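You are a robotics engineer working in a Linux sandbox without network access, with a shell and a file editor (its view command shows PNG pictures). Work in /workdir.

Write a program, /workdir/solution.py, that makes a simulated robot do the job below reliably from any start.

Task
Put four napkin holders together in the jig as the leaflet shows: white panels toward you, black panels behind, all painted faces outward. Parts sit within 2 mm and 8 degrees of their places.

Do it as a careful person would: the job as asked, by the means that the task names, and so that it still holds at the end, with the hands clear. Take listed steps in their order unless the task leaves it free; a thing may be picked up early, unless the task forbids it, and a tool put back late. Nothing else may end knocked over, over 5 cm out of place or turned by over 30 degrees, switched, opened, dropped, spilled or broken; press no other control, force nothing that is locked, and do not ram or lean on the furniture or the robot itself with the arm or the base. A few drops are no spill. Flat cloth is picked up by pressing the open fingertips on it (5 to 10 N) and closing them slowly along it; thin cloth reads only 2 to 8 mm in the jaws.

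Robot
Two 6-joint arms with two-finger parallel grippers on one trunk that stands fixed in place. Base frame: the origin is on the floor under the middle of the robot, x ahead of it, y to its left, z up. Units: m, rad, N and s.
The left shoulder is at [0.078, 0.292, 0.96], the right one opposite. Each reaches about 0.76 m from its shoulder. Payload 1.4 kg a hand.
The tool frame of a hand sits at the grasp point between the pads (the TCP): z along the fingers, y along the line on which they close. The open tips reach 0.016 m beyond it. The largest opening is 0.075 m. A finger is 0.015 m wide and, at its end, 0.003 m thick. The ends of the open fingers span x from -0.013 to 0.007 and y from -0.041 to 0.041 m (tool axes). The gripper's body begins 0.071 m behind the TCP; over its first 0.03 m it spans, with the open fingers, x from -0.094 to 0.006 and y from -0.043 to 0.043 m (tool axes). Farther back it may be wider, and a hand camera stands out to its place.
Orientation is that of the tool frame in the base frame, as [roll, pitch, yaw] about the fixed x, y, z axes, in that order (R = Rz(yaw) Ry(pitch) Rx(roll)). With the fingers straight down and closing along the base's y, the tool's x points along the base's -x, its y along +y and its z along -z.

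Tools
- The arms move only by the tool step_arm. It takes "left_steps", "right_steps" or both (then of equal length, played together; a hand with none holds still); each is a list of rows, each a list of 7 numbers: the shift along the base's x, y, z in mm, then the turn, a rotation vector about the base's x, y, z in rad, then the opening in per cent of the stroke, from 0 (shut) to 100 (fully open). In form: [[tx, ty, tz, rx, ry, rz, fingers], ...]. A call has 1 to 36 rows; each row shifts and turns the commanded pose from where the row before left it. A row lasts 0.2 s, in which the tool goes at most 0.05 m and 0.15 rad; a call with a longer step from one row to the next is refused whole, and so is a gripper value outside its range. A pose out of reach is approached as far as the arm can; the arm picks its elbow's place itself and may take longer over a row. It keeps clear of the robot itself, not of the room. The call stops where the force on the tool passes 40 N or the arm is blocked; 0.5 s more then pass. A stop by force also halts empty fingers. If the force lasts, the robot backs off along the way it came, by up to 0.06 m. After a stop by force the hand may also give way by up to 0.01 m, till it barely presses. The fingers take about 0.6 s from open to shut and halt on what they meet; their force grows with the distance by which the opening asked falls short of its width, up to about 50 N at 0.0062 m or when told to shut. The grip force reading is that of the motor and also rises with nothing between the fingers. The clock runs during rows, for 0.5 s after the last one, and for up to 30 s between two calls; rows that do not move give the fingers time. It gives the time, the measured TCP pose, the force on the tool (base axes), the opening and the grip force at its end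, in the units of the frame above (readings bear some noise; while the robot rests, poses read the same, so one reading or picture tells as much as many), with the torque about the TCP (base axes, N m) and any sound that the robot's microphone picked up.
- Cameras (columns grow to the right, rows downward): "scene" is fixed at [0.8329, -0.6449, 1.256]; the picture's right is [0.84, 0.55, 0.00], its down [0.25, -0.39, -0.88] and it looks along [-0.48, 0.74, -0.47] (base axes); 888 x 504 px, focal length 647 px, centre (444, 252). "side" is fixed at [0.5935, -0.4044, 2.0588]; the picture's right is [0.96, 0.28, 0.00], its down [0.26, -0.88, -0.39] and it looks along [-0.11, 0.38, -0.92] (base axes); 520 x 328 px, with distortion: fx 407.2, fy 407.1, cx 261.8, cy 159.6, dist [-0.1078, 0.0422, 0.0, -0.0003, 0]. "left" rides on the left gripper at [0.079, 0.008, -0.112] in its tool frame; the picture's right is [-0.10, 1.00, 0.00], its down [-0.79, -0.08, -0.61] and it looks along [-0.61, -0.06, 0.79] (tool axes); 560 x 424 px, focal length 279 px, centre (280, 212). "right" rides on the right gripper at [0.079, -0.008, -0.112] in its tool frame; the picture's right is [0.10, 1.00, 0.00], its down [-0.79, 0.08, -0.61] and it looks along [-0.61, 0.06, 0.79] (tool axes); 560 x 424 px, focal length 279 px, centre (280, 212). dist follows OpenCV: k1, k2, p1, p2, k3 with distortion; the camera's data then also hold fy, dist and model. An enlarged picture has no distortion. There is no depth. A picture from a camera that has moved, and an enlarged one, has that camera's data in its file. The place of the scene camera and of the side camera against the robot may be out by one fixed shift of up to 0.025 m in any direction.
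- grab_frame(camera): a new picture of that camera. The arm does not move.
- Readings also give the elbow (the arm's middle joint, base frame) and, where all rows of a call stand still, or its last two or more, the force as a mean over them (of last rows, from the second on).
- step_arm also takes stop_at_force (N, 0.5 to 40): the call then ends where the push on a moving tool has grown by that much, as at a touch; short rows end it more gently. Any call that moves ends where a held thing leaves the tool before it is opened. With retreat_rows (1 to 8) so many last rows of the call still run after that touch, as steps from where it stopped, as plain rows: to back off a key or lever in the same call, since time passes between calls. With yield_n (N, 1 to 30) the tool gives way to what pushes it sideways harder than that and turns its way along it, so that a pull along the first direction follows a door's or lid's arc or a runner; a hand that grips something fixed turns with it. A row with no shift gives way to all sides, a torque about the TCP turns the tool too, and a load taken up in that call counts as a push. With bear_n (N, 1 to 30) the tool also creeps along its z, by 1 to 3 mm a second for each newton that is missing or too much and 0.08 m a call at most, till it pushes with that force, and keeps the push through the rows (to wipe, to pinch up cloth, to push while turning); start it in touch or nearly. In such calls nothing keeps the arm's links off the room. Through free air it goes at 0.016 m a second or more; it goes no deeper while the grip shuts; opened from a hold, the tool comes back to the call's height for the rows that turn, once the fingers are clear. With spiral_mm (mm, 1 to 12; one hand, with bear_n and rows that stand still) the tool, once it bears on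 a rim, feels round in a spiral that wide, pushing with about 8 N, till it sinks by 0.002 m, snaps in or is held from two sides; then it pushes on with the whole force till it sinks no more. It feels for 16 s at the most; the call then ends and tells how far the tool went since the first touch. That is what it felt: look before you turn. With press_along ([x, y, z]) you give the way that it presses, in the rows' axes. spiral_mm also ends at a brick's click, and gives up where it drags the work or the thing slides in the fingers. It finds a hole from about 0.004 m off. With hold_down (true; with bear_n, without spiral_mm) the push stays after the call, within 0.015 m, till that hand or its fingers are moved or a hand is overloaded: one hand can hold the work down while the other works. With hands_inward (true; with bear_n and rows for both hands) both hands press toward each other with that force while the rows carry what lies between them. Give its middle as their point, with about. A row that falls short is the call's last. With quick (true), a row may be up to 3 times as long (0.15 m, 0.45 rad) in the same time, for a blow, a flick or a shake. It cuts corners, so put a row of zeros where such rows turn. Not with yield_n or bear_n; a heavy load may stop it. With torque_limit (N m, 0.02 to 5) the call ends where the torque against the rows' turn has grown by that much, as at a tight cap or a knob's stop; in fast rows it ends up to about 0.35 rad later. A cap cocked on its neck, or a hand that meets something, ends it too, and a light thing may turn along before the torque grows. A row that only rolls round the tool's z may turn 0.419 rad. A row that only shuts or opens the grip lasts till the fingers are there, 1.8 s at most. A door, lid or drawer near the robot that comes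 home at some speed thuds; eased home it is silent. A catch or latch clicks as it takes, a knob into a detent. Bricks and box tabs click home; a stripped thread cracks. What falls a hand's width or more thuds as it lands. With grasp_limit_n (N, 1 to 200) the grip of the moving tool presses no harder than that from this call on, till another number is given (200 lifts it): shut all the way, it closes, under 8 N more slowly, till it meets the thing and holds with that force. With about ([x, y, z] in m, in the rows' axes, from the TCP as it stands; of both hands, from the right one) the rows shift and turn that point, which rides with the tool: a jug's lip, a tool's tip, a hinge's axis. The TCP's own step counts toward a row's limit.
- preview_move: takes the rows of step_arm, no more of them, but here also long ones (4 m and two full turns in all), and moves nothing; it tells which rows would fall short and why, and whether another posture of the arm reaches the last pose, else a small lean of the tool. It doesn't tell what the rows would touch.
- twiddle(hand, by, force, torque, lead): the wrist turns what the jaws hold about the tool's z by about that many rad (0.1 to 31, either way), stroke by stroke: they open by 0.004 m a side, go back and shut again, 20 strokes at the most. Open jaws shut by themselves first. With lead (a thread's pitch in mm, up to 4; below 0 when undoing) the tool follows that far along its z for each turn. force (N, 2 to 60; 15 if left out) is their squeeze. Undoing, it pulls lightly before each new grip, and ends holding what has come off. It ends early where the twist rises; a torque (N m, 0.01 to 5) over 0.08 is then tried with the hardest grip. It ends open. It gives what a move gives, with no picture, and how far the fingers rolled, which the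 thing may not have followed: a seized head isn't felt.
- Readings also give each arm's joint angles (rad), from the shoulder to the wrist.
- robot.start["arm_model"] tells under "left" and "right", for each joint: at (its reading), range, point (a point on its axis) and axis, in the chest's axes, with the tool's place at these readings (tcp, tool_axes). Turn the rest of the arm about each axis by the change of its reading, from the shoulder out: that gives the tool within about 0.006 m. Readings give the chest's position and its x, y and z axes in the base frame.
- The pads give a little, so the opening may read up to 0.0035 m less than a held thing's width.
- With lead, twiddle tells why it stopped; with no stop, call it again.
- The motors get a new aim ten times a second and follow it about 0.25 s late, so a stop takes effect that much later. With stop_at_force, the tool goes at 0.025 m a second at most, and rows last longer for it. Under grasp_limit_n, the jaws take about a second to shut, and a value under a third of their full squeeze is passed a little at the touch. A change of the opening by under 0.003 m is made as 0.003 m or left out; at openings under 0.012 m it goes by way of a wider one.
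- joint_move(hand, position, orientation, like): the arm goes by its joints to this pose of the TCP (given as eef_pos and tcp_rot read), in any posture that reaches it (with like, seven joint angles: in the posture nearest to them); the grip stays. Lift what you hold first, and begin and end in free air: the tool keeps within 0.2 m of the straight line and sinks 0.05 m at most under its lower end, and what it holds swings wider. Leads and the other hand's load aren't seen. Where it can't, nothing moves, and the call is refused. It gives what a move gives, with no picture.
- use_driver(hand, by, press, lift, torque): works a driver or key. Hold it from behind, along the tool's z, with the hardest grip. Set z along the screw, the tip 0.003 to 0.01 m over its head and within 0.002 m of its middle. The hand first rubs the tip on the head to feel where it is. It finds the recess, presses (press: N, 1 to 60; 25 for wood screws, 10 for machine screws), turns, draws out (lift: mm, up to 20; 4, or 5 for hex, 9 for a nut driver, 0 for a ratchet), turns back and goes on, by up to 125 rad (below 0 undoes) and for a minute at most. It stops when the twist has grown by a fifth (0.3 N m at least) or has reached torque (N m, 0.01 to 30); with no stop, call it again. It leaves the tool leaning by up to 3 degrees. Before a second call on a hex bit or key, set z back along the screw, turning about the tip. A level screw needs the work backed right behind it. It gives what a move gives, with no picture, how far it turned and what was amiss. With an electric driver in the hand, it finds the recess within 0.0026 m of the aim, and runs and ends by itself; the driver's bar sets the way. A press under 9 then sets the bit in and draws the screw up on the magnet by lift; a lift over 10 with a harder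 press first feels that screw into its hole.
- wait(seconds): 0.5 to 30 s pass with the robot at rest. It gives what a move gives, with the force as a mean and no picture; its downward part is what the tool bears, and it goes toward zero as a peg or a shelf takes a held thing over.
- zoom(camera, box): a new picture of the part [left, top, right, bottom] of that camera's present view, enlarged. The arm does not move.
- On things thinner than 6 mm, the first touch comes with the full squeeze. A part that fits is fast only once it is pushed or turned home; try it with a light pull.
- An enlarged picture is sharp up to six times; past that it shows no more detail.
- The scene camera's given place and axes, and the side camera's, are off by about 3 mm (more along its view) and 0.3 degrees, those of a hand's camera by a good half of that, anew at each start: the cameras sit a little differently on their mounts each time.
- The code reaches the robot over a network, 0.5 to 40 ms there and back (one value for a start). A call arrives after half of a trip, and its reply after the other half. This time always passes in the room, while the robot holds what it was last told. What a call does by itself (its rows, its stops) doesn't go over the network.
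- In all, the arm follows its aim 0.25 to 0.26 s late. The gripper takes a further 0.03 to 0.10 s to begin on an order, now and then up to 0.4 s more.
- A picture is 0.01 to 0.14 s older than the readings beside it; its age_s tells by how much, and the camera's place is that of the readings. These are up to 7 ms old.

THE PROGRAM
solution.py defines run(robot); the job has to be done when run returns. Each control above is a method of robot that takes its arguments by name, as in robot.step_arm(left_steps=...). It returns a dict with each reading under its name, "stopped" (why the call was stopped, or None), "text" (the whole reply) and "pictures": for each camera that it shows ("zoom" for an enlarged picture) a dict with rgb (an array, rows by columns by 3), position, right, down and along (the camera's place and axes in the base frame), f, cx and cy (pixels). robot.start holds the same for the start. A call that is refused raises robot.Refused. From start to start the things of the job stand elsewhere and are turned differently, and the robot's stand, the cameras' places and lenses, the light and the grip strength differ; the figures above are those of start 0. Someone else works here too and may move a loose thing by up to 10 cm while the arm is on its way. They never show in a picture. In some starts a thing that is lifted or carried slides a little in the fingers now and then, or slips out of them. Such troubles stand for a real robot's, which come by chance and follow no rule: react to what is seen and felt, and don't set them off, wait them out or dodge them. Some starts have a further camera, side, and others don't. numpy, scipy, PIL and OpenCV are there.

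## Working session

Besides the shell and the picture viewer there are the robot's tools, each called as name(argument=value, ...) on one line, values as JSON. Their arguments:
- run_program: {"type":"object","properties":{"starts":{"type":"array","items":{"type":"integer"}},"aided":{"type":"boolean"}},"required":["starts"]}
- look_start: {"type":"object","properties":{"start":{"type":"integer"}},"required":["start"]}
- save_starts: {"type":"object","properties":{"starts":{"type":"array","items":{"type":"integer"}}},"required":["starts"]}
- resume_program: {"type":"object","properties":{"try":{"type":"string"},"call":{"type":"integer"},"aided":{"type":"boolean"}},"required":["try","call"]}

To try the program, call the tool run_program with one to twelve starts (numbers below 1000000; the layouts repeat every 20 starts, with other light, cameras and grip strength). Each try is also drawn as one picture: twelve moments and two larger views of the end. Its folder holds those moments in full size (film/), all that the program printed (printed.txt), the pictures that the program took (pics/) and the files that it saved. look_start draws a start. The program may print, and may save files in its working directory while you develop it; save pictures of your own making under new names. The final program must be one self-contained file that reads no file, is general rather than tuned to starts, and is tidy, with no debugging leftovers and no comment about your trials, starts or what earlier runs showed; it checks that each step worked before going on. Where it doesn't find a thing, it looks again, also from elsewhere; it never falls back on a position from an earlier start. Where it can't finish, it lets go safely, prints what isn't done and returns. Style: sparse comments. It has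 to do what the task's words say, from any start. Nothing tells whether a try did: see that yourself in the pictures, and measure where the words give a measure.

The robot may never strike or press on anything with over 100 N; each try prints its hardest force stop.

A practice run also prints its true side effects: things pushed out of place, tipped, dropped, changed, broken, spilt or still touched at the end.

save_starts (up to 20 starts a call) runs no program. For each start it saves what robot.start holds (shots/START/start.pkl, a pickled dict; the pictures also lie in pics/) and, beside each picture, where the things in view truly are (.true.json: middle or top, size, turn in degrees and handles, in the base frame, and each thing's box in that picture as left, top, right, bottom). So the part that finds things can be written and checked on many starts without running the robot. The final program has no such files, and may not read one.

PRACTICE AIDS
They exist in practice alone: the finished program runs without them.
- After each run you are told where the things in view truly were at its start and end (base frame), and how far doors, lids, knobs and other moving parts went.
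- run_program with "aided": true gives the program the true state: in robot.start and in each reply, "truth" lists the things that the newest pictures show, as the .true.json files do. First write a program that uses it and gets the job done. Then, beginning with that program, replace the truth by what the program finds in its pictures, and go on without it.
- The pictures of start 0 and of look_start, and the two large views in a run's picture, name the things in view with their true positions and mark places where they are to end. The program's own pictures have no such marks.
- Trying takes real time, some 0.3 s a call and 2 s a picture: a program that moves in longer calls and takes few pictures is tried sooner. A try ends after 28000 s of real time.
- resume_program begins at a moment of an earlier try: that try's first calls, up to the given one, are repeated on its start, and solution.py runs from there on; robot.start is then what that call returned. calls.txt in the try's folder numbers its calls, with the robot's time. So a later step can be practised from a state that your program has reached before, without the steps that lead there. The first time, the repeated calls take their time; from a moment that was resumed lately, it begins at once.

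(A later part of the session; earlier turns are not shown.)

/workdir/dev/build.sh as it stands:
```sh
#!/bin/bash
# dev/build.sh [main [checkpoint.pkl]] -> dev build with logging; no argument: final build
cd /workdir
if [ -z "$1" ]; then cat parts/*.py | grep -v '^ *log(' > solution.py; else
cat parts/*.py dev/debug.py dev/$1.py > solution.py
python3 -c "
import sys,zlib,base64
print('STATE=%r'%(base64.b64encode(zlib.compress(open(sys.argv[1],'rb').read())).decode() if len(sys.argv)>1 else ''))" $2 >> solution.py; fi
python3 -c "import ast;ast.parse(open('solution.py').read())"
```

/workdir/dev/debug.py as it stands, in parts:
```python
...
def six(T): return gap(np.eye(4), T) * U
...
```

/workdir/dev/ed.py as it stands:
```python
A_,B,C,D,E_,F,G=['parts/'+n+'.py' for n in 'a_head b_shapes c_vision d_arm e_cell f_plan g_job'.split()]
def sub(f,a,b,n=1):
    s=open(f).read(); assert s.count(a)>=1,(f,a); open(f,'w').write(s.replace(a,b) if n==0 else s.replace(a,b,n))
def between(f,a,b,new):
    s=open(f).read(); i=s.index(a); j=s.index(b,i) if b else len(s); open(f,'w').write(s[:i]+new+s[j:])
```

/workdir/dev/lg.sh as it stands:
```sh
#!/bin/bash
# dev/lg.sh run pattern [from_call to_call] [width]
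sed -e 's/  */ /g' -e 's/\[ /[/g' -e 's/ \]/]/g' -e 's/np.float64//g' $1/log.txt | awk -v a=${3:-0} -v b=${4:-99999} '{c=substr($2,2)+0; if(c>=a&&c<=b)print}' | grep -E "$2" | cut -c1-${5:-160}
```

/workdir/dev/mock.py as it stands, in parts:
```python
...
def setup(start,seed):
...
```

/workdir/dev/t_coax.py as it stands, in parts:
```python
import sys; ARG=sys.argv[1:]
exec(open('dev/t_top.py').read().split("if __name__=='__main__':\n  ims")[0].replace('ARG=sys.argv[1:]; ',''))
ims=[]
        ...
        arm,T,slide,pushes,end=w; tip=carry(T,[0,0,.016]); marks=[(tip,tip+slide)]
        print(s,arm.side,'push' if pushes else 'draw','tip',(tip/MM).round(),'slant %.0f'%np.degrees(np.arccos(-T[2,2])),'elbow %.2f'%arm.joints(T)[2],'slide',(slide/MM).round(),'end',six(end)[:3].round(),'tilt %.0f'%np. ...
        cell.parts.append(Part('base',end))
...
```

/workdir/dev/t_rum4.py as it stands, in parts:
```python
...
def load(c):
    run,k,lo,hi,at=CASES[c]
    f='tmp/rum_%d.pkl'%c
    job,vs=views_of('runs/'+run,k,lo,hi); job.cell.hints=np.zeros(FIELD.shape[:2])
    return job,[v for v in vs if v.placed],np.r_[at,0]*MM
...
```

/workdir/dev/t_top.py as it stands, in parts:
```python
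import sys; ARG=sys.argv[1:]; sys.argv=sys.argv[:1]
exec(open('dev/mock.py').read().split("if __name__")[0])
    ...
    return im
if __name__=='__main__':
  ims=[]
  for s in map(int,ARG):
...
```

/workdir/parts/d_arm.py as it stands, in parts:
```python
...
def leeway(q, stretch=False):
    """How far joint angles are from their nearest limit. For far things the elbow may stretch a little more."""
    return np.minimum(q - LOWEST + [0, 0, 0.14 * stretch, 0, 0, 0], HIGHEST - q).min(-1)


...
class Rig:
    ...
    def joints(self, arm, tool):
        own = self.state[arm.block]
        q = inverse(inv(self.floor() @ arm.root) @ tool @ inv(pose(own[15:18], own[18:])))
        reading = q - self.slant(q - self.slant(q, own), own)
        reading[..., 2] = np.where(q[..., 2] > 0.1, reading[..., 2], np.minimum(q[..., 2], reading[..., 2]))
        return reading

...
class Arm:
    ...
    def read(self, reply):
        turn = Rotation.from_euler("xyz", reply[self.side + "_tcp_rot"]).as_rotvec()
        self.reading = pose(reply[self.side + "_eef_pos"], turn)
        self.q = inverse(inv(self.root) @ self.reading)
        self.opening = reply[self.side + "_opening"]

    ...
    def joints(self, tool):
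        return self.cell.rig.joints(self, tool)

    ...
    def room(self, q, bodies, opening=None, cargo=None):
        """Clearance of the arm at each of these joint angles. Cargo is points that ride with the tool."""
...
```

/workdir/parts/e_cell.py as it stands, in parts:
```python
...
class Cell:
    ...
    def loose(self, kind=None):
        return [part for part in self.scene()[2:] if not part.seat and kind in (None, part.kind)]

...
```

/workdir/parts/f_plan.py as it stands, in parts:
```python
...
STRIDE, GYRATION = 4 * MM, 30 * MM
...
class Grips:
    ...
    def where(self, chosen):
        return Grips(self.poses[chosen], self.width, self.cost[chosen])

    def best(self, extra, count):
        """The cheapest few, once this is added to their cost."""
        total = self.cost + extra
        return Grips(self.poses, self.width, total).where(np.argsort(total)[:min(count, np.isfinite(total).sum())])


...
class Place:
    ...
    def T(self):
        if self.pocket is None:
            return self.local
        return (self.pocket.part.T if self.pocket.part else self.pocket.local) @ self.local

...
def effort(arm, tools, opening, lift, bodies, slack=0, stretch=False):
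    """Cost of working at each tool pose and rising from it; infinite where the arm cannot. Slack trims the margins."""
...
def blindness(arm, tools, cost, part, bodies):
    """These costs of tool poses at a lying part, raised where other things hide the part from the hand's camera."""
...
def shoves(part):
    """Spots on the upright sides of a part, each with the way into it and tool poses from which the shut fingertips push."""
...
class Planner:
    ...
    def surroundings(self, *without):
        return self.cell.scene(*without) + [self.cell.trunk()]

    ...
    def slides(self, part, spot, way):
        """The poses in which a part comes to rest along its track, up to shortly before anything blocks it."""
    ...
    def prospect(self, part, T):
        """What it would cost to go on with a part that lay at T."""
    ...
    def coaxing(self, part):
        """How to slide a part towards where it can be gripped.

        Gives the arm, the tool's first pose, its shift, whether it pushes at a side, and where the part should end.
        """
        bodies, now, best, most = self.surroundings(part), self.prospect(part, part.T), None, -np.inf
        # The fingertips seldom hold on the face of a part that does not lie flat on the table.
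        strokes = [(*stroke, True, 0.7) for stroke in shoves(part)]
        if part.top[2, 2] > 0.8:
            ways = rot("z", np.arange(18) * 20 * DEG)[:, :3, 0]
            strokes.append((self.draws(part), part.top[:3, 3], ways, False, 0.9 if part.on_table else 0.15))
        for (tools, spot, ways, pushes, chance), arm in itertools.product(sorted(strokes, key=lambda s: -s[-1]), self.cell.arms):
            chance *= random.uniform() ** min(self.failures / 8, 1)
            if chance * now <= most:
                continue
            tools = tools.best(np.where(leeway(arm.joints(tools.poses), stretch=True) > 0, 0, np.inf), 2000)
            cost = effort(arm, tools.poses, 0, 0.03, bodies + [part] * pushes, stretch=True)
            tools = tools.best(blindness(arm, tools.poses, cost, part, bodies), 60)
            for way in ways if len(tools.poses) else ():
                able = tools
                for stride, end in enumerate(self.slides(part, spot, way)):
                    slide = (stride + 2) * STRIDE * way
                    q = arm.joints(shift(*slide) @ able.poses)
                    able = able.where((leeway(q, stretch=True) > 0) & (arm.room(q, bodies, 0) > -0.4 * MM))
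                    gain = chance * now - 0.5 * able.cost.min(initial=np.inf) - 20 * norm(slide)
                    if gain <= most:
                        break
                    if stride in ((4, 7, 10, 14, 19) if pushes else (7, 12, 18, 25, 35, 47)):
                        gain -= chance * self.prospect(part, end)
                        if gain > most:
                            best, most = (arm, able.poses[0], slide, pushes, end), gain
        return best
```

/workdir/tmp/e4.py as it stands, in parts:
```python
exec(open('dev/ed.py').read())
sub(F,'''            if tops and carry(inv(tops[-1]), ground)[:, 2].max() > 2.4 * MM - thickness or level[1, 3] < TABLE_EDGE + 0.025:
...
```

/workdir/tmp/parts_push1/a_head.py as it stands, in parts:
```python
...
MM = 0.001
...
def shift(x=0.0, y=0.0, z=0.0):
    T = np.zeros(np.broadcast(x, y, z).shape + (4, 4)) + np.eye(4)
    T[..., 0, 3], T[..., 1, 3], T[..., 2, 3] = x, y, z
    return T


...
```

```bash
cd /workdir && python3 -c "
import pickle,numpy as np
s=pickle.load(open('shots/2/start.pkl','rb'))
print(np.round(s['arm_model']['right']['range'],2).tolist())
"; python3 dev/t_coax.py 2 8 11 12 14 15 19 17 9 2>&1 | cut -c1-200
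```

```text
[[-2.58, 3.02], [-1.54, 2.06], [0.0, 0.0], [0.03, 3.05], [-1.54, 1.54], [0.03, 3.11], [-2.06, 2.06]]
2 right push tip [389. -15.  20.] slant 46 elbow 0.56 slide [ 62. -56.  -0.] end [ 455. -128.    6.] tilt 0 now 264 value 61 8.0s
8 grip x42 cant 9 veer 0 slant 53 elbow 0.40 cost 25.0 0.0s
8 right draw tip [352.  51.  22.] slant 50 elbow 0.66 slide [ 34. -12.   0.] end [369.  68.  13.] tilt 9 now 267 value 18 6.8s
11 right draw tip [378.  19.  16.] slant 46 elbow 0.67 slide [  19. -106.    0.] end [415. -58.  20.] tilt 0 now 269 value 3 6.3s
12 right push tip [483. -80.   5.] slant 54 elbow 0.79 slide [ 2. 48.  0.] end [442. -24.  16.] tilt 11 now 266 value 19 5.5s
14 right draw tip [448. -39.  11.] slant 43 elbow 0.67 slide [ -19. -106.    0.] end [ 450. -115.    6.] tilt 0 now 67 value 2 2.2s
15 right push tip [431. -47.  21.] slant 48 elbow 0.43 slide [-20. -44.  -0.] end [ 421. -121.    5.] tilt 0 now 262 value 2 9.2s
19 right draw tip [448.  -9.  20.] slant 57 elbow 0.56 slide [-54. -94.   0.] end [403. -68.  18.] tilt 14 now 347 value 26 3.2s
17 grip x-42 cant 0 veer 0 slant 52 elbow 0.58 cost 22.5 0.0s
17 right push tip [367.  15.   8.] slant 47 elbow 0.63 slide [23.  7.  0.] end [416.   6.  20.] tilt 0 now 36 value 6 6.9s
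9 left push tip [141. 112.  13.] slant 37 elbow 0.76 slide [ 11. -63.   0.] end [129.  -1.  22.] tilt 0 now 257 value 1 28.9s
```

View /workdir/v/m.png

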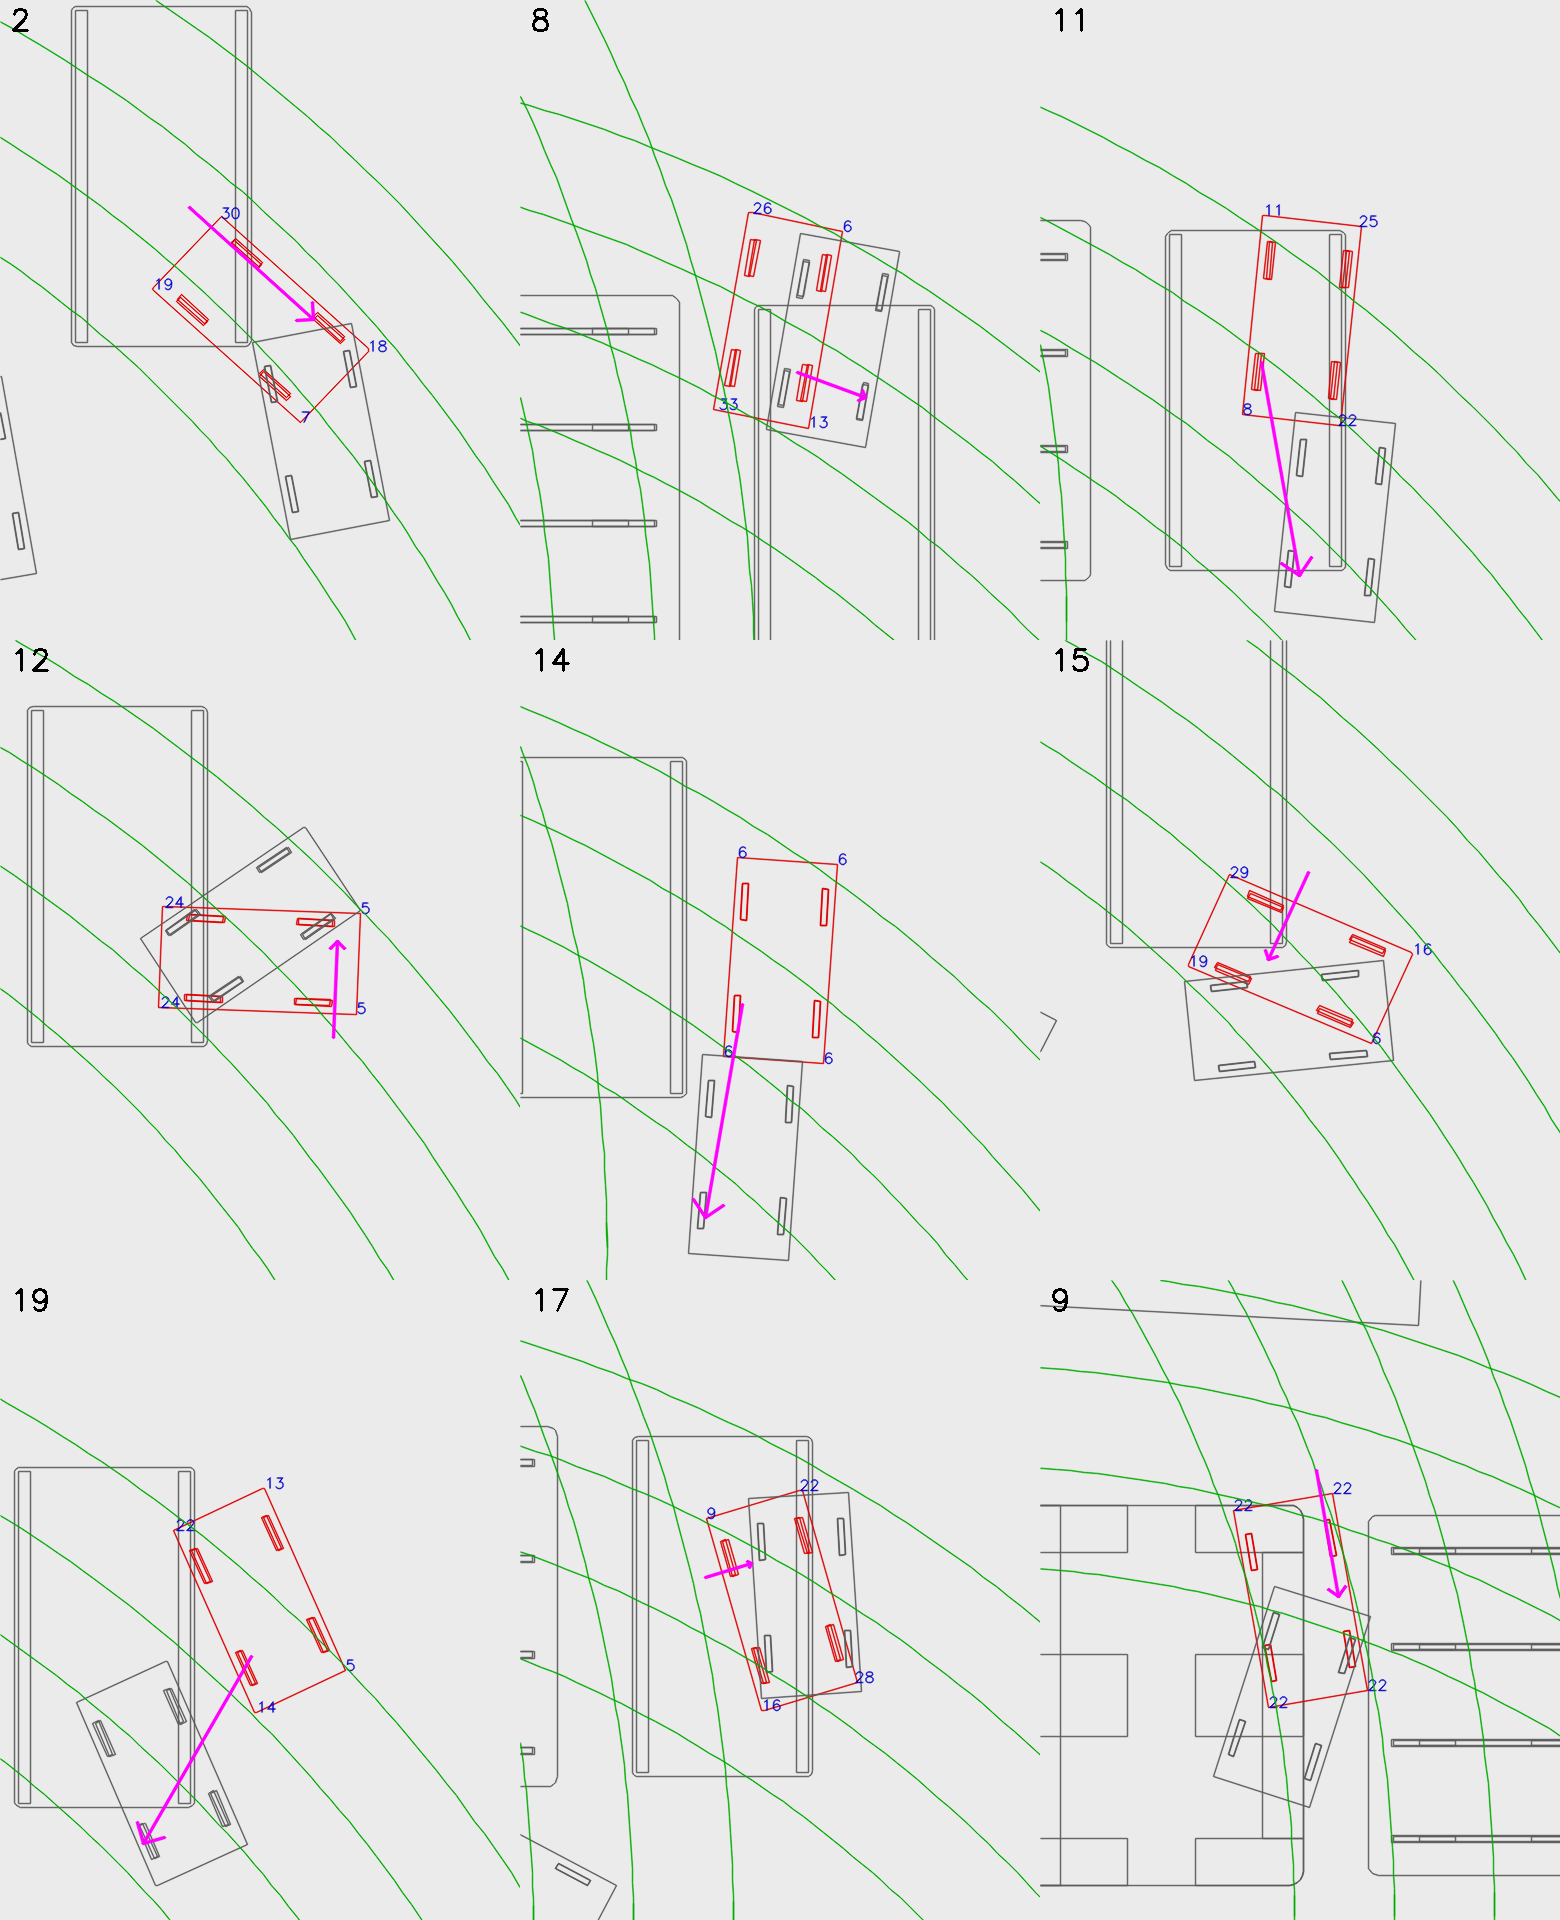

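```bash
cd /workdir && cat > dev/t_push.py <<'E'
import sys; ARG=sys.argv[1:]
exec(open('dev/t_top.py').read().split("if __name__=='__main__':\n  ims")[0].replace('ARG=sys.argv[1:]; ',''))
for s in map(int,ARG):
    job=setup(s%20,s); cell=job.cell; plan=job.plan; part=max(cell.loose('base'),key=lambda p:p.T[0,3]); arm=cell.arms[1]; bodies=plan.surroundings(part)
    print('==',s,six(part.T),'now %.0f'%plan.prospect(part,part.T))
    for tools,spot,ways in shoves(part):
        way=ways[0]; n0=len(tools.poses)
        tools=tools.best(np.where(leeway(arm.joints(tools.poses), stretch=True) > 0, 0, np.inf), 2000); n1=len(tools.poses)
        if not n1: continue
        cost = effort(arm, tools.poses, 0, 0.03, bodies + [part], stretch=True); n2=np.isfinite(cost).sum()
        tools = tools.best(blindness(arm, tools.poses, cost, part, bodies), 60); out=[]; able=tools; sl=plan.slides(part, spot, way)
        for stride,end in enumerate(sl if n2 else []):
            slide = (stride + 2) * STRIDE * way; q = arm.joints(shift(*slide) @ able.poses)
            able = able.where((leeway(q, stretch=True) > 0) & (arm.room(q, bodies, 0) > -0.4 * MM))
            if not len(able.poses): out.append('stuck%d'%stride); break
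            if stride in (2,4,7,10,14): out.append('%d:%.0f(%s y%.0f)'%(stride,plan.prospect(part,end),six(end)[:3].round().astype(int).tolist(),np.degrees(np.arctan2(end[1,0],end[0,0]))))
        print((spot/MM).round(),way[:2].round(1),n1,n2,len(sl),'c%.0f'%tools.cost.min(initial=99),*out)
E
python3 dev/t_push.py 11 19 | cut -c1-220
```

```text
== 11 [397.25  40.22  16.64  13.38 -12.1  -95.54] now 269
[393.  -9.  13.] [0.1 1. ] 1198 256 49 c3 2:270([398, 48, 17] y-96) 4:298([399, 56, 17] y-95) 7:350([400, 68, 17] y-95) 10:403([401, 80, 17] y-95) stuck12
[401. -10.  15.] [0.1 1. ] 1104 240 41 c3 2:270([398, 48, 16] y-92) 4:292([398, 55, 16] y-89) 7:339([398, 67, 16] y-87) 10:384([397, 79, 16] y-84) stuck11
[384.  -9.  10.] [0.1 1. ] 1296 208 44 c6 2:270([398, 48, 17] y-99) 4:299([400, 55, 17] y-101) 7:356([402, 67, 18] y-104) 10:413([405, 78, 18] y-106) stuck12
[410. -11.  17.] [0.1 1. ] 977 142 31 c9 2:270([398, 46, 16] y-90) 4:282([398, 53, 16] y-85) 7:324([396, 64, 16] y-79) 10:363([394, 75, 16] y-75) stuck14
[376.  -8.   8.] [0.1 1. ] 1396 124 32 c9 2:270([398, 47, 17] y-102) 4:295([400, 54, 17] y-106) 7:354([403, 64, 18] y-111) 10:413([408, 74, 19] y-116) stuck12
[420.  20.  20.] [-1.   0.1] 22 0 4 c99
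[418.   3.  20.] [-1.   0.1] 193 9 6 c14 2:269([394, 41, 16] y-103) 4:269([390, 42, 16] y-111)
[374.  43.   7.] [ 1.  -0.1] 471 0 29 c99
[372.  26.   7.] [ 1.  -0.1] 756 7 27 c11 2:270([403, 40, 17] y-90) stuck3
[376.  60.   8.] [ 1.  -0.1] 222 0 27 c99
[370.   8.   6.] [ 1.  -0.1] 1089 22 19 c11 2:269([401, 40, 17] y-88) 4:270([404, 40, 18] y-81) 7:285([410, 41, 20] y-71) stuck9
[378.  78.   8.] [ 1.  -0.1] 68 0 19 c99
== 19 [452.98  18.3   13.7   10.93   7.15 113.99] now 347
[430.   8.  15.] [0.9 0.4] 474 27 17 c10 2:383([460, 22, 7] y114) stuck4
[423.  24.  17.] [0.9 0.4] 315 19 27 c10 2:364([459, 21, 5] y107) stuck3
[437.  -8.  14.] [0.9 0.4] 602 57 28 c9 2:387([458, 21, 13] y120) 4:435([464, 25, 13] y126) stuck5
[416.  40.  18.] [0.9 0.4] 203 18 19 c9 stuck2
[444. -24.  13.] [0.9 0.4] 763 108 20 c8 2:376([456, 20, 14] y121) 4:411([459, 22, 13] y129) stuck7
[473. -27.   7.] [-0.4  0.9] 263 30 49 c5 2:362([450, 26, 14] y113) stuck3
[465. -31.   9.] [-0.4  0.9] 396 44 41 c5 2:356([450, 25, 14] y110) stuck4
[481. -24.   6.] [-0.4  0.9] 141 4 43 c10 stuck0
[457. -34.  10.] [-0.4  0.9] 556 96 12 c5 2:350([451, 24, 13] y107) 4:366([449, 31, 13] y103) 7:391([447, 41, 7] y97) stuck9
[488. -20.   4.] [-0.4  0.9] 59 0 26 c99
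```

```bash
cd /workdir && python3 - <<'E'
exec(open('dev/ed.py').read())
sub(F,'''        # The fingertips seldom hold on the face of a part that does not lie flat on the table.
''','''        # On the face of a part that is propped up, the fingertips hold only for a short way, and not uphill.
''')
sub(F,"False, 0.9 if part.on_table else 0.15))","False, 0.9 if part.on_table else 0.25))")
sub(F,'''                    if gain <= most:
                        break
                    if stride in ((4, 7, 10, 14, 19) if pushes else (7, 12, 18, 25, 35, 47)):''','''                    if gain <= most or not pushes and end[2, 3] > part.T[2, 3] + 2 * MM:
                        break
                    if stride in ((7, 12, 18, 25, 35, 47) if part.on_table and not pushes else (4, 7, 10, 14, 19)):''')
E
python3 dev/t_coax.py 2 11 12 15 19 9 1 7 18 2>&1 | cut -c1-200; dev/build.sh main_b
```

```text
2 right push tip [389. -15.  20.] slant 46 elbow 0.56 slide [ 62. -56.  -0.] end [ 455. -128.    6.] tilt 0 now 264 value 61 8.0s
11 right draw tip [378.  19.  16.] slant 46 elbow 0.67 slide [-11. -63.   0.] end [388. -15.  15.] tilt 13 now 269 value 25 5.5s
12 right push tip [483. -80.   5.] slant 54 elbow 0.79 slide [ 2. 48.  0.] end [442. -24.  16.] tilt 11 now 266 value 19 6.0s
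15 right push tip [431. -47.  21.] slant 48 elbow 0.43 slide [-20. -44.  -0.] end [ 421. -121.    5.] tilt 0 now 262 value 2 9.7s
19 right draw tip [448.  -9.  20.] slant 57 elbow 0.56 slide [  8. -47.   0.] end [460. -21.   7.] tilt 4 now 347 value 69 3.0s
9 left push tip [141. 112.  13.] slant 37 elbow 0.76 slide [ 11. -63.   0.] end [129.  -1.  22.] tilt 0 now 257 value 1 29.8s
1 left draw tip [-228.  137.   12.] slant 50 elbow 0.36 slide [-148.    0.    0.] end [-341.  124.    6.] tilt 0 now 54 value 3 18.8s
7 left push tip [-300.  136.    5.] slant 38 elbow 0.79 slide [-78.  31.   0.] end [-426.  141.    6.] tilt 0 now 57 value 2 20.5s
18 grip x28 cant 0 veer 0 slant 46 elbow 0.41 cost 23.1 0.0s
18 left draw tip [-296.  133.   12.] slant 37 elbow 0.80 slide [-34. -12.   0.] end [-314.  149.    6.] tilt 0 now 61 value 2 4.0s
```

run_program(starts=[162,171,179,174,169,161,167,172])

```text
start 162: the program ran to its end; ended at 499 s after 299 calls; force stops 1, the hardest at 40 N; side effects: none; picture: runs/043_start162/film.png
truly, at the start (base frame, m): white panel middle [0.257, 0.158, 0.783], turned -45.0 degrees; white panel middle [0.291, 0.192, 0.783], turned -45.0 degrees; white panel middle [0.324, 0.226, 0.783], turned -45.0 degrees; white panel middle [0.358, 0.26, 0.783], turned -45.0 degrees; white base middle [0.437, 0.162, 0.759], turned -116.0 degrees; white base middle [0.354, 0.347, 0.743], turned -23.0 degrees; black panel middle [0.582, -0.168, 0.783], turned -45.0 degrees; black panel middle [0.616, -0.134, 0.783], turned -45.0 degrees; black panel middle [0.65, -0.1, 0.783], turned -45.0 degrees; black panel middle [0.683, -0.066, 0.783], turned -45.0 degrees; white base middle [0.559, -0.26, 0.743], turned -125.0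 degrees; white base middle [0.72, -0.305, 0.756], turned -87.0 degrees; leaflet middle [0.688, 0.185, 0.873], turned -52.0 degrees
truly, at the end (base frame, m): white panel middle [0.257, 0.158, 0.783], turned -45.0 degrees; white panel middle [0.291, 0.192, 0.783], turned -45.0 degrees; white panel middle [0.324, 0.226, 0.783], turned -45.0 degrees; white panel middle [0.358, 0.26, 0.783], turned -45.0 degrees; white base middle [0.393, 0.059, 0.755], turned 135.0 degrees; white base middle [0.549, 0.033, 0.755], turned -45.0 degrees; black panel middle [0.582, -0.168, 0.783], turned -45.0 degrees; black panel middle [0.616, -0.134, 0.783], turned -45.0 degrees; black panel middle [0.65, -0.1, 0.783], turned -45.0 degrees; black panel middle [0.683, -0.066, 0.783], turned -45.0 degrees; white base middle [0.483, -0.032, 0.755], turned 135.0 degrees; white base middle [0.457, 0.125, 0.755], turned -45.0 degrees
DONE
cpu 76 setbacks: ['c206 the right arm does not reach']

start 171: the program ran to its end; ended at 399 s after 235 calls; force stops 0; side effects: none; picture: runs/043_start171/film.png
truly, at the start (base frame, m): white panel middle [0.257, 0.158, 0.783], turned -45.0 degrees; white panel middle [0.291, 0.192, 0.783], turned -45.0 degrees; white panel middle [0.324, 0.226, 0.783], turned -45.0 degrees; white panel middle [0.358, 0.26, 0.783], turned -45.0 degrees; white base middle [0.506, 0.185, 0.743], turned 138.0 degrees; white base middle [0.316, 0.363, 0.752], turned -131.0 degrees; black panel middle [0.582, -0.168, 0.783], turned -45.0 degrees; black panel middle [0.616, -0.134, 0.783], turned -45.0 degrees; black panel middle [0.65, -0.1, 0.783], turned -45.0 degrees; black panel middle [0.683, -0.066, 0.783], turned -45.0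 degrees; white base middle [0.78, -0.207, 0.754], turned -141.0 degrees; white base middle [0.497, -0.1, 0.759], turned -140.0 degrees; leaflet middle [0.64, 0.308, 0.873], turned -49.0 degrees
truly, at the end (base frame, m): white panel middle [0.257, 0.158, 0.783], turned -45.0 degrees; white panel middle [0.291, 0.192, 0.783], turned -45.0 degrees; white panel middle [0.324, 0.226, 0.783], turned -45.0 degrees; white panel middle [0.358, 0.26, 0.783], turned -45.0 degrees; white base middle [0.549, 0.033, 0.755], turned 135.0 degrees; white base middle [0.458, 0.123, 0.755], turned 135.0 degrees; black panel middle [0.582, -0.168, 0.783], turned -45.0 degrees; black panel middle [0.616, -0.134, 0.783], turned -45.0 degrees; black panel middle [0.65, -0.1, 0.783], turned -45.0 degrees; black panel middle [0.683, -0.066, 0.783], turned -45.0 degrees; white base middle [0.483, -0.032, 0.755], turned 135.0 degrees; white base middle [0.392, 0.059, 0.755], turned 135.0 degrees; leaflet middle [0.64, 0.308, 0.873], turned -49.0 degrees
DONE
cpu 43 setbacks: ['c145 a base part is no longer where it was']

start 179: the program ran to its end; ended at 545 s after 320 calls; force stops 1, the hardest at 62 N; side effects: none; picture: runs/043_start179/film.png
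truly, at the start (base frame, m): white panel middle [0.257, 0.158, 0.783], turned -45.0 degrees; white panel middle [0.291, 0.192, 0.783], turned -45.0 degrees; white panel middle [0.324, 0.226, 0.783], turned -45.0 degrees; white panel middle [0.358, 0.26, 0.783], turned -45.0 degrees; white base middle [0.436, 0.117, 0.759], turned -99.0 degrees; white base middle [0.237, 0.344, 0.758], turned -46.0 degrees; black panel middle [0.582, -0.168, 0.783], turned -45.0 degrees; black panel middle [0.616, -0.134, 0.783], turned -45.0 degrees; black panel middle [0.65, -0.1, 0.783], turned -45.0 degrees; black panel middle [0.683, -0.066, 0.783], turned -45.0 degrees; white base middle [0.495, -0.075, 0.759], turned 173.0 degrees; white base middle [0.804, -0.26, 0.751], turned 69.0 degrees; leaflet middle [0.582, 0.251, 0.873], turned -37.0 degrees
truly, at the end (base frame, m): white panel middle [0.257, 0.158, 0.783], turned -45.0 degrees; white panel middle [0.291, 0.192, 0.783], turned -45.0 degrees; white panel middle [0.324, 0.226, 0.783], turned -45.0 degrees; white panel middle [0.358, 0.26, 0.783], turned -45.0 degrees; white base middle [0.393, 0.059, 0.755], turned -45.0 degrees; white base middle [0.457, 0.123, 0.755], turned -45.0 degrees; black panel middle [0.582, -0.168, 0.783], turned -45.0 degrees; black panel middle [0.616, -0.134, 0.783], turned -45.0 degrees; black panel middle [0.65, -0.1, 0.783], turned -45.0 degrees; black panel middle [0.683, -0.066, 0.783], turned -45.0 degrees; white base middle [0.484, -0.032, 0.755], turned 135.0 degrees; white base middle [0.549, 0.033, 0.755], turned -45.0 degrees; leaflet middle [0.582, 0.251, 0.873], turned -37.0 degrees
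DONE
cpu 57 setbacks: ['c105 a base part is no longer where it was', 'c123 the left arm is held back', 'c140 the left hand did not get the base part', 'c149 the left arm is held back', 'c158 the left arm is held back', 'c279 a base part is no longer where it was']

start 174: the program ran to its end; ended at 320 s after 184 calls; force stops 0; side effects: none; picture: runs/043_start174/film.png
truly, at the start (base frame, m): white panel middle [0.221, 0.264, 0.783], turned -45.0 degrees; white panel middle [0.255, 0.298, 0.783], turned -45.0 degrees; white panel middle [0.289, 0.332, 0.783], turned -45.0 degrees; white panel middle [0.323, 0.366, 0.783], turned -45.0 degrees; white base middle [0.354, 0.161, 0.759], turned -22.0 degrees; white base middle [0.271, 0.511, 0.743], turned -131.0 degrees; black panel middle [0.546, -0.062, 0.783], turned -45.0 degrees; black panel middle [0.58, -0.028, 0.783], turned -45.0 degrees; black panel middle [0.614, 0.006, 0.783], turned -45.0 degrees; black panel middle [0.648, 0.04, 0.783], turned -45.0 degrees; white base middle [0.753, -0.19, 0.743], turned 41.0 degrees; white base middle [0.491, 0.071, 0.759], turned -131.0 degrees; leaflet middle [0.697, 0.302, 0.873], turned -60.0 degrees
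truly, at the end (base frame, m): white panel middle [0.221, 0.264, 0.783], turned -45.0 degrees; white panel middle [0.255, 0.298, 0.783], turned -45.0 degrees; white panel middle [0.289, 0.332, 0.783], turned -45.0 degrees; white panel middle [0.323, 0.366, 0.783], turned -45.0 degrees; white base middle [0.358, 0.165, 0.755], turned -45.0 degrees; white base middle [0.448, 0.074, 0.755], turned 135.0 degrees; black panel middle [0.546, -0.062, 0.783], turned -45.0 degrees; black panel middle [0.58, -0.028, 0.783], turned -45.0 degrees; black panel middle [0.614, 0.006, 0.783], turned -45.0 degrees; black panel middle [0.648, 0.04, 0.783], turned -45.0 degrees; white base middle [0.513, 0.139, 0.755], turned 135.0 degrees; white base middle [0.422, 0.229, 0.755], turned 135.0 degrees
DONE
cpu 33 setbacks: []

start 169: the program ran to its end; ended at 382 s after 211 calls; force stops 0; side effects: none; picture: runs/043_start169/film.png
truly, at the start (base frame, m): white panel middle [0.257, 0.158, 0.783], turned -45.0 degrees; white panel middle [0.291, 0.192, 0.783], turned -45.0 degrees; white panel middle [0.325, 0.226, 0.783], turned -45.0 degrees; white panel middle [0.358, 0.26, 0.783], turned -45.0 degrees; white base middle [0.329, 0.384, 0.743], turned -72.0 degrees; white base middle [0.397, 0.09, 0.759], turned 140.0 degrees; black panel middle [0.582, -0.168, 0.783], turned -45.0 degrees; black panel middle [0.616, -0.134, 0.783], turned -45.0 degrees; black panel middle [0.649, -0.1, 0.783], turned -45.0 degrees; black panel middle [0.683, -0.066, 0.783], turned -45.0 degrees; white base middle [0.598, -0.015, 0.759], turned -125.0 degrees; white base middle [0.44, -0.157, 0.743], turned 51.0 degrees; leaflet middle [0.668, 0.261, 0.873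], turned -48.0 degrees
truly, at the end (base frame, m): white panel middle [0.257, 0.158, 0.783], turned -45.0 degrees; white panel middle [0.291, 0.192, 0.783], turned -45.0 degrees; white panel middle [0.325, 0.226, 0.783], turned -45.0 degrees; white panel middle [0.358, 0.26, 0.783], turned -45.0 degrees; white base middle [0.458, 0.124, 0.755], turned -45.0 degrees; white base middle [0.392, 0.058, 0.755], turned 135.0 degrees; black panel middle [0.582, -0.168, 0.783], turned -45.0 degrees; black panel middle [0.616, -0.134, 0.783], turned -45.0 degrees; black panel middle [0.649, -0.1, 0.783], turned -45.0 degrees; black panel middle [0.683, -0.066, 0.783], turned -45.0 degrees; white base middle [0.484, -0.032, 0.755], turned 135.0 degrees; white base middle [0.548, 0.033, 0.755], turned -45.0 degrees
DONE
cpu 67 setbacks: []

start 161: the program ran to its end; ended at 278 s after 170 calls; force stops 0; side effects: none; picture: runs/043_start161/film.png
truly, at the start (base frame, m): white panel middle [0.393, -0.07, 0.783], turned -90.0 degrees; white panel middle [0.441, -0.07, 0.783], turned -90.0 degrees; white panel middle [0.489, -0.07, 0.783], turned -90.0 degrees; white panel middle [0.537, -0.07, 0.783], turned -90.0 degrees; white base middle [0.411, -0.213, 0.759], turned 137.0 degrees; white base middle [0.588, -0.099, 0.743], turned 98.0 degrees; black panel middle [0.392, -0.53, 0.783], turned -90.0 degrees; black panel middle [0.44, -0.53, 0.783], turned -90.0 degrees; black panel middle [0.488, -0.53, 0.783], turned -90.0 degrees; black panel middle [0.536, -0.53, 0.783], turned -90.0 degrees; white base middle [0.311, -0.54, 0.743], turned -111.0 degrees; white base middle [0.512, -0.364, 0.759], turned -156.0 degrees
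truly, at the end (base frame, m): white panel middle [0.393, -0.07, 0.783], turned -90.0 degrees; white panel middle [0.441, -0.07, 0.783], turned -90.0 degrees; white panel middle [0.489, -0.07, 0.783], turned -90.0 degrees; white panel middle [0.537, -0.07, 0.783], turned -90.0 degrees; white base middle [0.419, -0.364, 0.755], turned 90.0 degrees; white base middle [0.511, -0.236, 0.755], turned 90.0 degrees; black panel middle [0.392, -0.53, 0.783], turned -90.0 degrees; black panel middle [0.44, -0.53, 0.783], turned -90.0 degrees; black panel middle [0.488, -0.53, 0.783], turned -90.0 degrees; black panel middle [0.536, -0.53, 0.783], turned -90.0 degrees; white base middle [0.511, -0.364, 0.755], turned -90.0 degrees; white base middle [0.419, -0.236, 0.755], turned -90.0 degrees
DONE
cpu 34 setbacks: []

start 167: the program ran to its end; ended at 625 s after 327 calls; force stops 0; side effects: none; picture: runs/043_start167/film.png
truly, at the start (base frame, m): white panel middle [0.393, -0.07, 0.783], turned -90.0 degrees; white panel middle [0.441, -0.07, 0.783], turned -90.0 degrees; white panel middle [0.489, -0.07, 0.783], turned -90.0 degrees; white panel middle [0.537, -0.07, 0.783], turned -90.0 degrees; white base middle [0.602, 0.063, 0.743], turned -111.0 degrees; white base middle [0.511, 0.075, 0.758], turned -92.0 degrees; black panel middle [0.392, -0.53, 0.783], turned -90.0 degrees; black panel middle [0.44, -0.53, 0.783], turned -90.0 degrees; black panel middle [0.488, -0.53, 0.783], turned -90.0 degrees; black panel middle [0.536, -0.53, 0.783], turned -90.0 degrees; white base middle [0.415, -0.758, 0.751], turned -91.0 degrees; white base middle [0.59, -0.693, 0.751], turned -169.0 degrees
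truly, at the end (base frame, m): white panel middle [0.393, -0.07, 0.783], turned -90.0 degrees; white panel middle [0.441, -0.07, 0.783], turned -90.0 degrees; white panel middle [0.489, -0.07, 0.783], turned -90.0 degrees; white panel middle [0.537, -0.07, 0.783], turned -90.0 degrees; white base middle [0.419, -0.363, 0.755], turned 90.0 degrees; white base middle [0.419, -0.237, 0.755], turned -90.0 degrees; black panel middle [0.392, -0.53, 0.783], turned -90.0 degrees; black panel middle [0.44, -0.53, 0.783], turned -90.0 degrees; black panel middle [0.488, -0.53, 0.783], turned -90.0 degrees; black panel middle [0.536, -0.53, 0.783], turned -90.0 degrees; white base middle [0.511, -0.236, 0.755], turned 90.0 degrees; white base middle [0.511, -0.364, 0.755], turned 90.0 degrees
DONE
cpu 106 setbacks: ['c126 a base part is no longer where it was']

start 172: the program ran to its end; ended at 397 s after 247 calls; force stops 0; side effects: none; picture: runs/043_start172/film.png
truly, at the start (base frame, m): white panel middle [0.257, 0.158, 0.783], turned -45.0 degrees; white panel middle [0.291, 0.192, 0.783], turned -45.0 degrees; white panel middle [0.324, 0.226, 0.783], turned -45.0 degrees; white panel middle [0.358, 0.26, 0.783], turned -45.0 degrees; white base middle [0.281, 0.016, 0.743], turned -67.0 degrees; white base middle [0.237, 0.344, 0.758], turned -46.0 degrees; black panel middle [0.582, -0.168, 0.783], turned -45.0 degrees; black panel middle [0.616, -0.134, 0.783], turned -45.0 degrees; black panel middle [0.65, -0.1, 0.783], turned -45.0 degrees; black panel middle [0.683, -0.066, 0.783], turned -45.0 degrees; white base middle [0.756, -0.298, 0.752], turned -47.0 degrees; white base middle [0.455, -0.18, 0.743], turned 121.0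 degrees; leaflet middle [0.703, 0.261, 0.873], turned -57.0 degrees
truly, at the end (base frame, m): white panel middle [0.257, 0.158, 0.783], turned -45.0 degrees; white panel middle [0.291, 0.192, 0.783], turned -45.0 degrees; white panel middle [0.324, 0.226, 0.783], turned -45.0 degrees; white panel middle [0.358, 0.26, 0.783], turned -45.0 degrees; white base middle [0.392, 0.058, 0.755], turned -45.0 degrees; white base middle [0.458, 0.124, 0.755], turned -45.0 degrees; black panel middle [0.582, -0.168, 0.783], turned -45.0 degrees; black panel middle [0.616, -0.134, 0.783], turned -45.0 degrees; black panel middle [0.65, -0.1, 0.783], turned -45.0 degrees; black panel middle [0.683, -0.066, 0.783], turned -45.0 degrees; white base middle [0.548, 0.033, 0.755], turned -45.0 degrees; white base middle [0.483, -0.032, 0.755], turned -45.0 degrees
DONE
cpu 48 setbacks: ['c120 the left arm is held back']
```

```bash
cd /workdir && for s in 179 162; do echo == $s; dev/lg.sh runs/043_start$s "CHOOSE|STROKE|SETB|STOP" | cut -c1-190; done
```

```text
== 179
 81.9 c27 CHOOSE base [-74.5 26.3 21.51 0. 0.01 125.63] [(-179.3), (-179.6), (41.0), (-57.4)] ('left', array([3.6 , -0. , 12.31, -178.84, 0. , 20.38]), array([0
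 123.8 c57 CHOOSE base [102.81 -67.89 21.41 -0. -0.01 37.92] [(-179.3), (40.1), (-58.6)] ('right', array([-5.34, 0. , 12.49, 0. , 160.5 , 0.]), array([0.7]))
 168.6 c86 CHOOSE base [-375.03 45.87 22.62 -4.17 0.98 -1.38] [(40.5), (-58.6)] ('left', array([-7.6 , 0. , 12.31, 0. , 167. , 0.]), array([1.42]))
 197.7 c105 SETBACK a base part is no longer where it was
 205.3 c109 CHOOSE base [-374.91 44.59 22.03 -2.4 0.89 -1.11] [(49.5), (-57.6)] ('left', array([-3.6 , 0. , 12.31, 0. , 167. , 0.]), array([2.42]))
 221.6 c123 SETBACK the left arm is held back
 223.3 c124 CHOOSE base [-375.53 44.43 20.75 0.03 0. -1.1] [(45.5), (-54.7)] ('left', array([-9.34, 0. , 12.49, 0. , 160.5 , 0.]), array([5.29]))
 238.0 c140 SETBACK the left hand did not get the base part
 239.7 c141 CHOOSE base [-375.6 44.4 20.9 0.14 0.08 -1.11] [(55.9), (-55.9)] ('left', array([-1.34, 0. , 12.49, 0. , 160.5 , 0.]), array([4.06]))
 245.8 c149 SETBACK the left arm is held back
 245.8 c149 CHOOSE base [-376.28 45.49 20.68 0.07 -0.05 -1.36] [(70.1), (-55.0)] ('left', array([7.99, 0. , 12.44, 0. , 154. , 0.]), array([4.96]))
 253.4 c158 SETBACK the left arm is held back
 253.4 c158 CHOOSE base [-375.14 45.14 20.84 0.17 -0.06 -1.55] [(73.5), (-56.4)] ('left', array([-9.34, 0. , 12.49, 0. , 160.5 , 0.]), array([3.58]))
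 295.5 c196 CHOOSE base [453.55 18.97 13.26 10.92 6.39 114.] [(40.5)] None
 295.5 c196 STROKE right draw [450.34 -24.05 28.28 -127.18 30.56 -20.35] [8.34 -47.27 0.] to [460.49 -20.42 7.01 2.36 3.63 113.94]
 336.8 c216 CHOOSE base [453.26 12.67 6.55 1.72 1.91 100.85] [(41.9)] None
 336.8 c216 STROKE right draw [436.05 -24.05 23.02 -109.66 64.6 -0.99] [25.7 -145.75 0.] to [477.57 -125.2 5.5 -0. -0. 100.86]
 368.7 c233 CHOOSE base [462.28 -123.82 5.39 0. -0.01 114.08] [(42.8)] None
 368.7 c233 STROKE right draw [456.47 -160.75 23.36 60.42 138.55 32.07] [-101.49 -36.94 0.] to [368.31 -158.02 5.5 0. 0. 114.08]
 405.6 c247 CHOOSE base [363.05 -163.49 5.53 0. -0. 107.04] [(-38.8)] ('right', array([-12.6 , 0. , 12.18, 0. , 147.5 , 0.]), array([21.25]))
 446.1 c272 CHOOSE base [60.51 -160.29 6.36 -0.16 -0.28 0.1] [(-59.1)] ('left', array([-10.07, 0. , 11.7 , 0. , 141. , 0.]), array([0.92]))
 467.4 c279 SETBACK a base part is no longer where it was
 486.1 c286 CHOOSE base [13.88 -187.93 5.56 -0. -0. 6.12] [(-59.1)] ('left', array([-6.07, 0. , 11.7 , 0. , 141. , 0.]), array([0.87]))
== 162
 73.8 c25 CHOOSE base [-106.25 58.78 21.49 -1.13 -0.56 109.15] [(-179.5), (41.0), (-59.4), (-57.6)] ('left', array([-3.6 , 0. , 12.31, 0. , 167. , 0.]), array([
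 114.8 c57 CHOOSE base [279.03 -153.95 5.54 -0.02 0.02 100.37] [(40.6), (-59.4), (-57.6)] ('right', array([-5.34, 0. , 12.49, 0. , 160.5 , 0.]), array([0.63]))
 170.5 c98 CHOOSE base [-294.49 130.55 5.58 0.01 0. 21.74] [(40.6), (-57.6)] ('left', array([-15.41, 0. , 11.01, 0. , 134.5 , 0.]), array([2.4]))
 230.3 c136 CHOOSE base [425.18 -71.92 18.59 17.07 6.11 138.] [(40.0)] None
 230.3 c136 STROKE right push [458.27 -60.87 19.14 -55.51 122.39 17.34] [-54.31 -64.08 0.] to [380.24 -95.07 7.91 2.14 -2.27 86.57]
 264.1 c144 CHOOSE base [429.62 -67.65 15.36 18.79 6.6 138.99] [(40.8)] None
 264.1 c144 STROKE right push [378.34 -32.34 30.15 -49.7 123.19 6.37] [48.32 -41.97 -0.] to [472.18 -104.04 5.5 -0. -0. 139.83]
 297.7 c164 CHOOSE base [466.17 -105. 7.27 2.29 -1.1 137.99] [(42.6)] None
 297.7 c164 STROKE right draw [429.65 -99.79 26.23 -125.19 72.24 -2.14] [-28. -48.5 0.] to [442.17 -146.57 5.5 -0. -0. 138.01]
 325.8 c177 CHOOSE base [438.3 -149.46 5.6 0. -0.01 149.09] [(42.1)] None
 325.8 c177 STROKE right draw [402.06 -148.63 24.17 -127.03 81.2 -1.96] [-108. 0. 0.] to [338.3 -149.46 5.5 -0. 0. 149.09]
 355.2 c196 CHOOSE base [343.53 -158.64 6.96 -2.46 0.15 153.77] [(-38.8)] ('right', array([-5.81, 0. , 11.91, 0. , 173.5 , 0.]), array([21.25]))
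 370.6 c206 SETBACK the right arm does not reach
 372.4 c207 STOP stopped in row 5 (right hand): the force on the tool passed its limit at 40 N (the readings are from after the stop); the commanded pose is now
 372.4 c207 CHOOSE base [358.3 -144.76 16.42 -0.9 -3.21 154.59] [(-39.0)] ('right', array([7.01, -0. , 12.44, -175.39, 0. , 40.49]), array([20.99]))
 385.8 c213 CHOOSE base [345.16 -158.88 5.69 -0.01 0.07 154.28] [(-38.9)] ('right', array([-4. , 0. , 11.3, 0. , 180. , 0.]), array([21.15]))
 426.3 c248 CHOOSE base [-58.19 -158.39 7.05 0.32 0.55 -179.79] [(-59.3)] ('left', array([-11.4 , -0. , 12.31, -178.84, 0. , 20.38]), array([0.71]))
```

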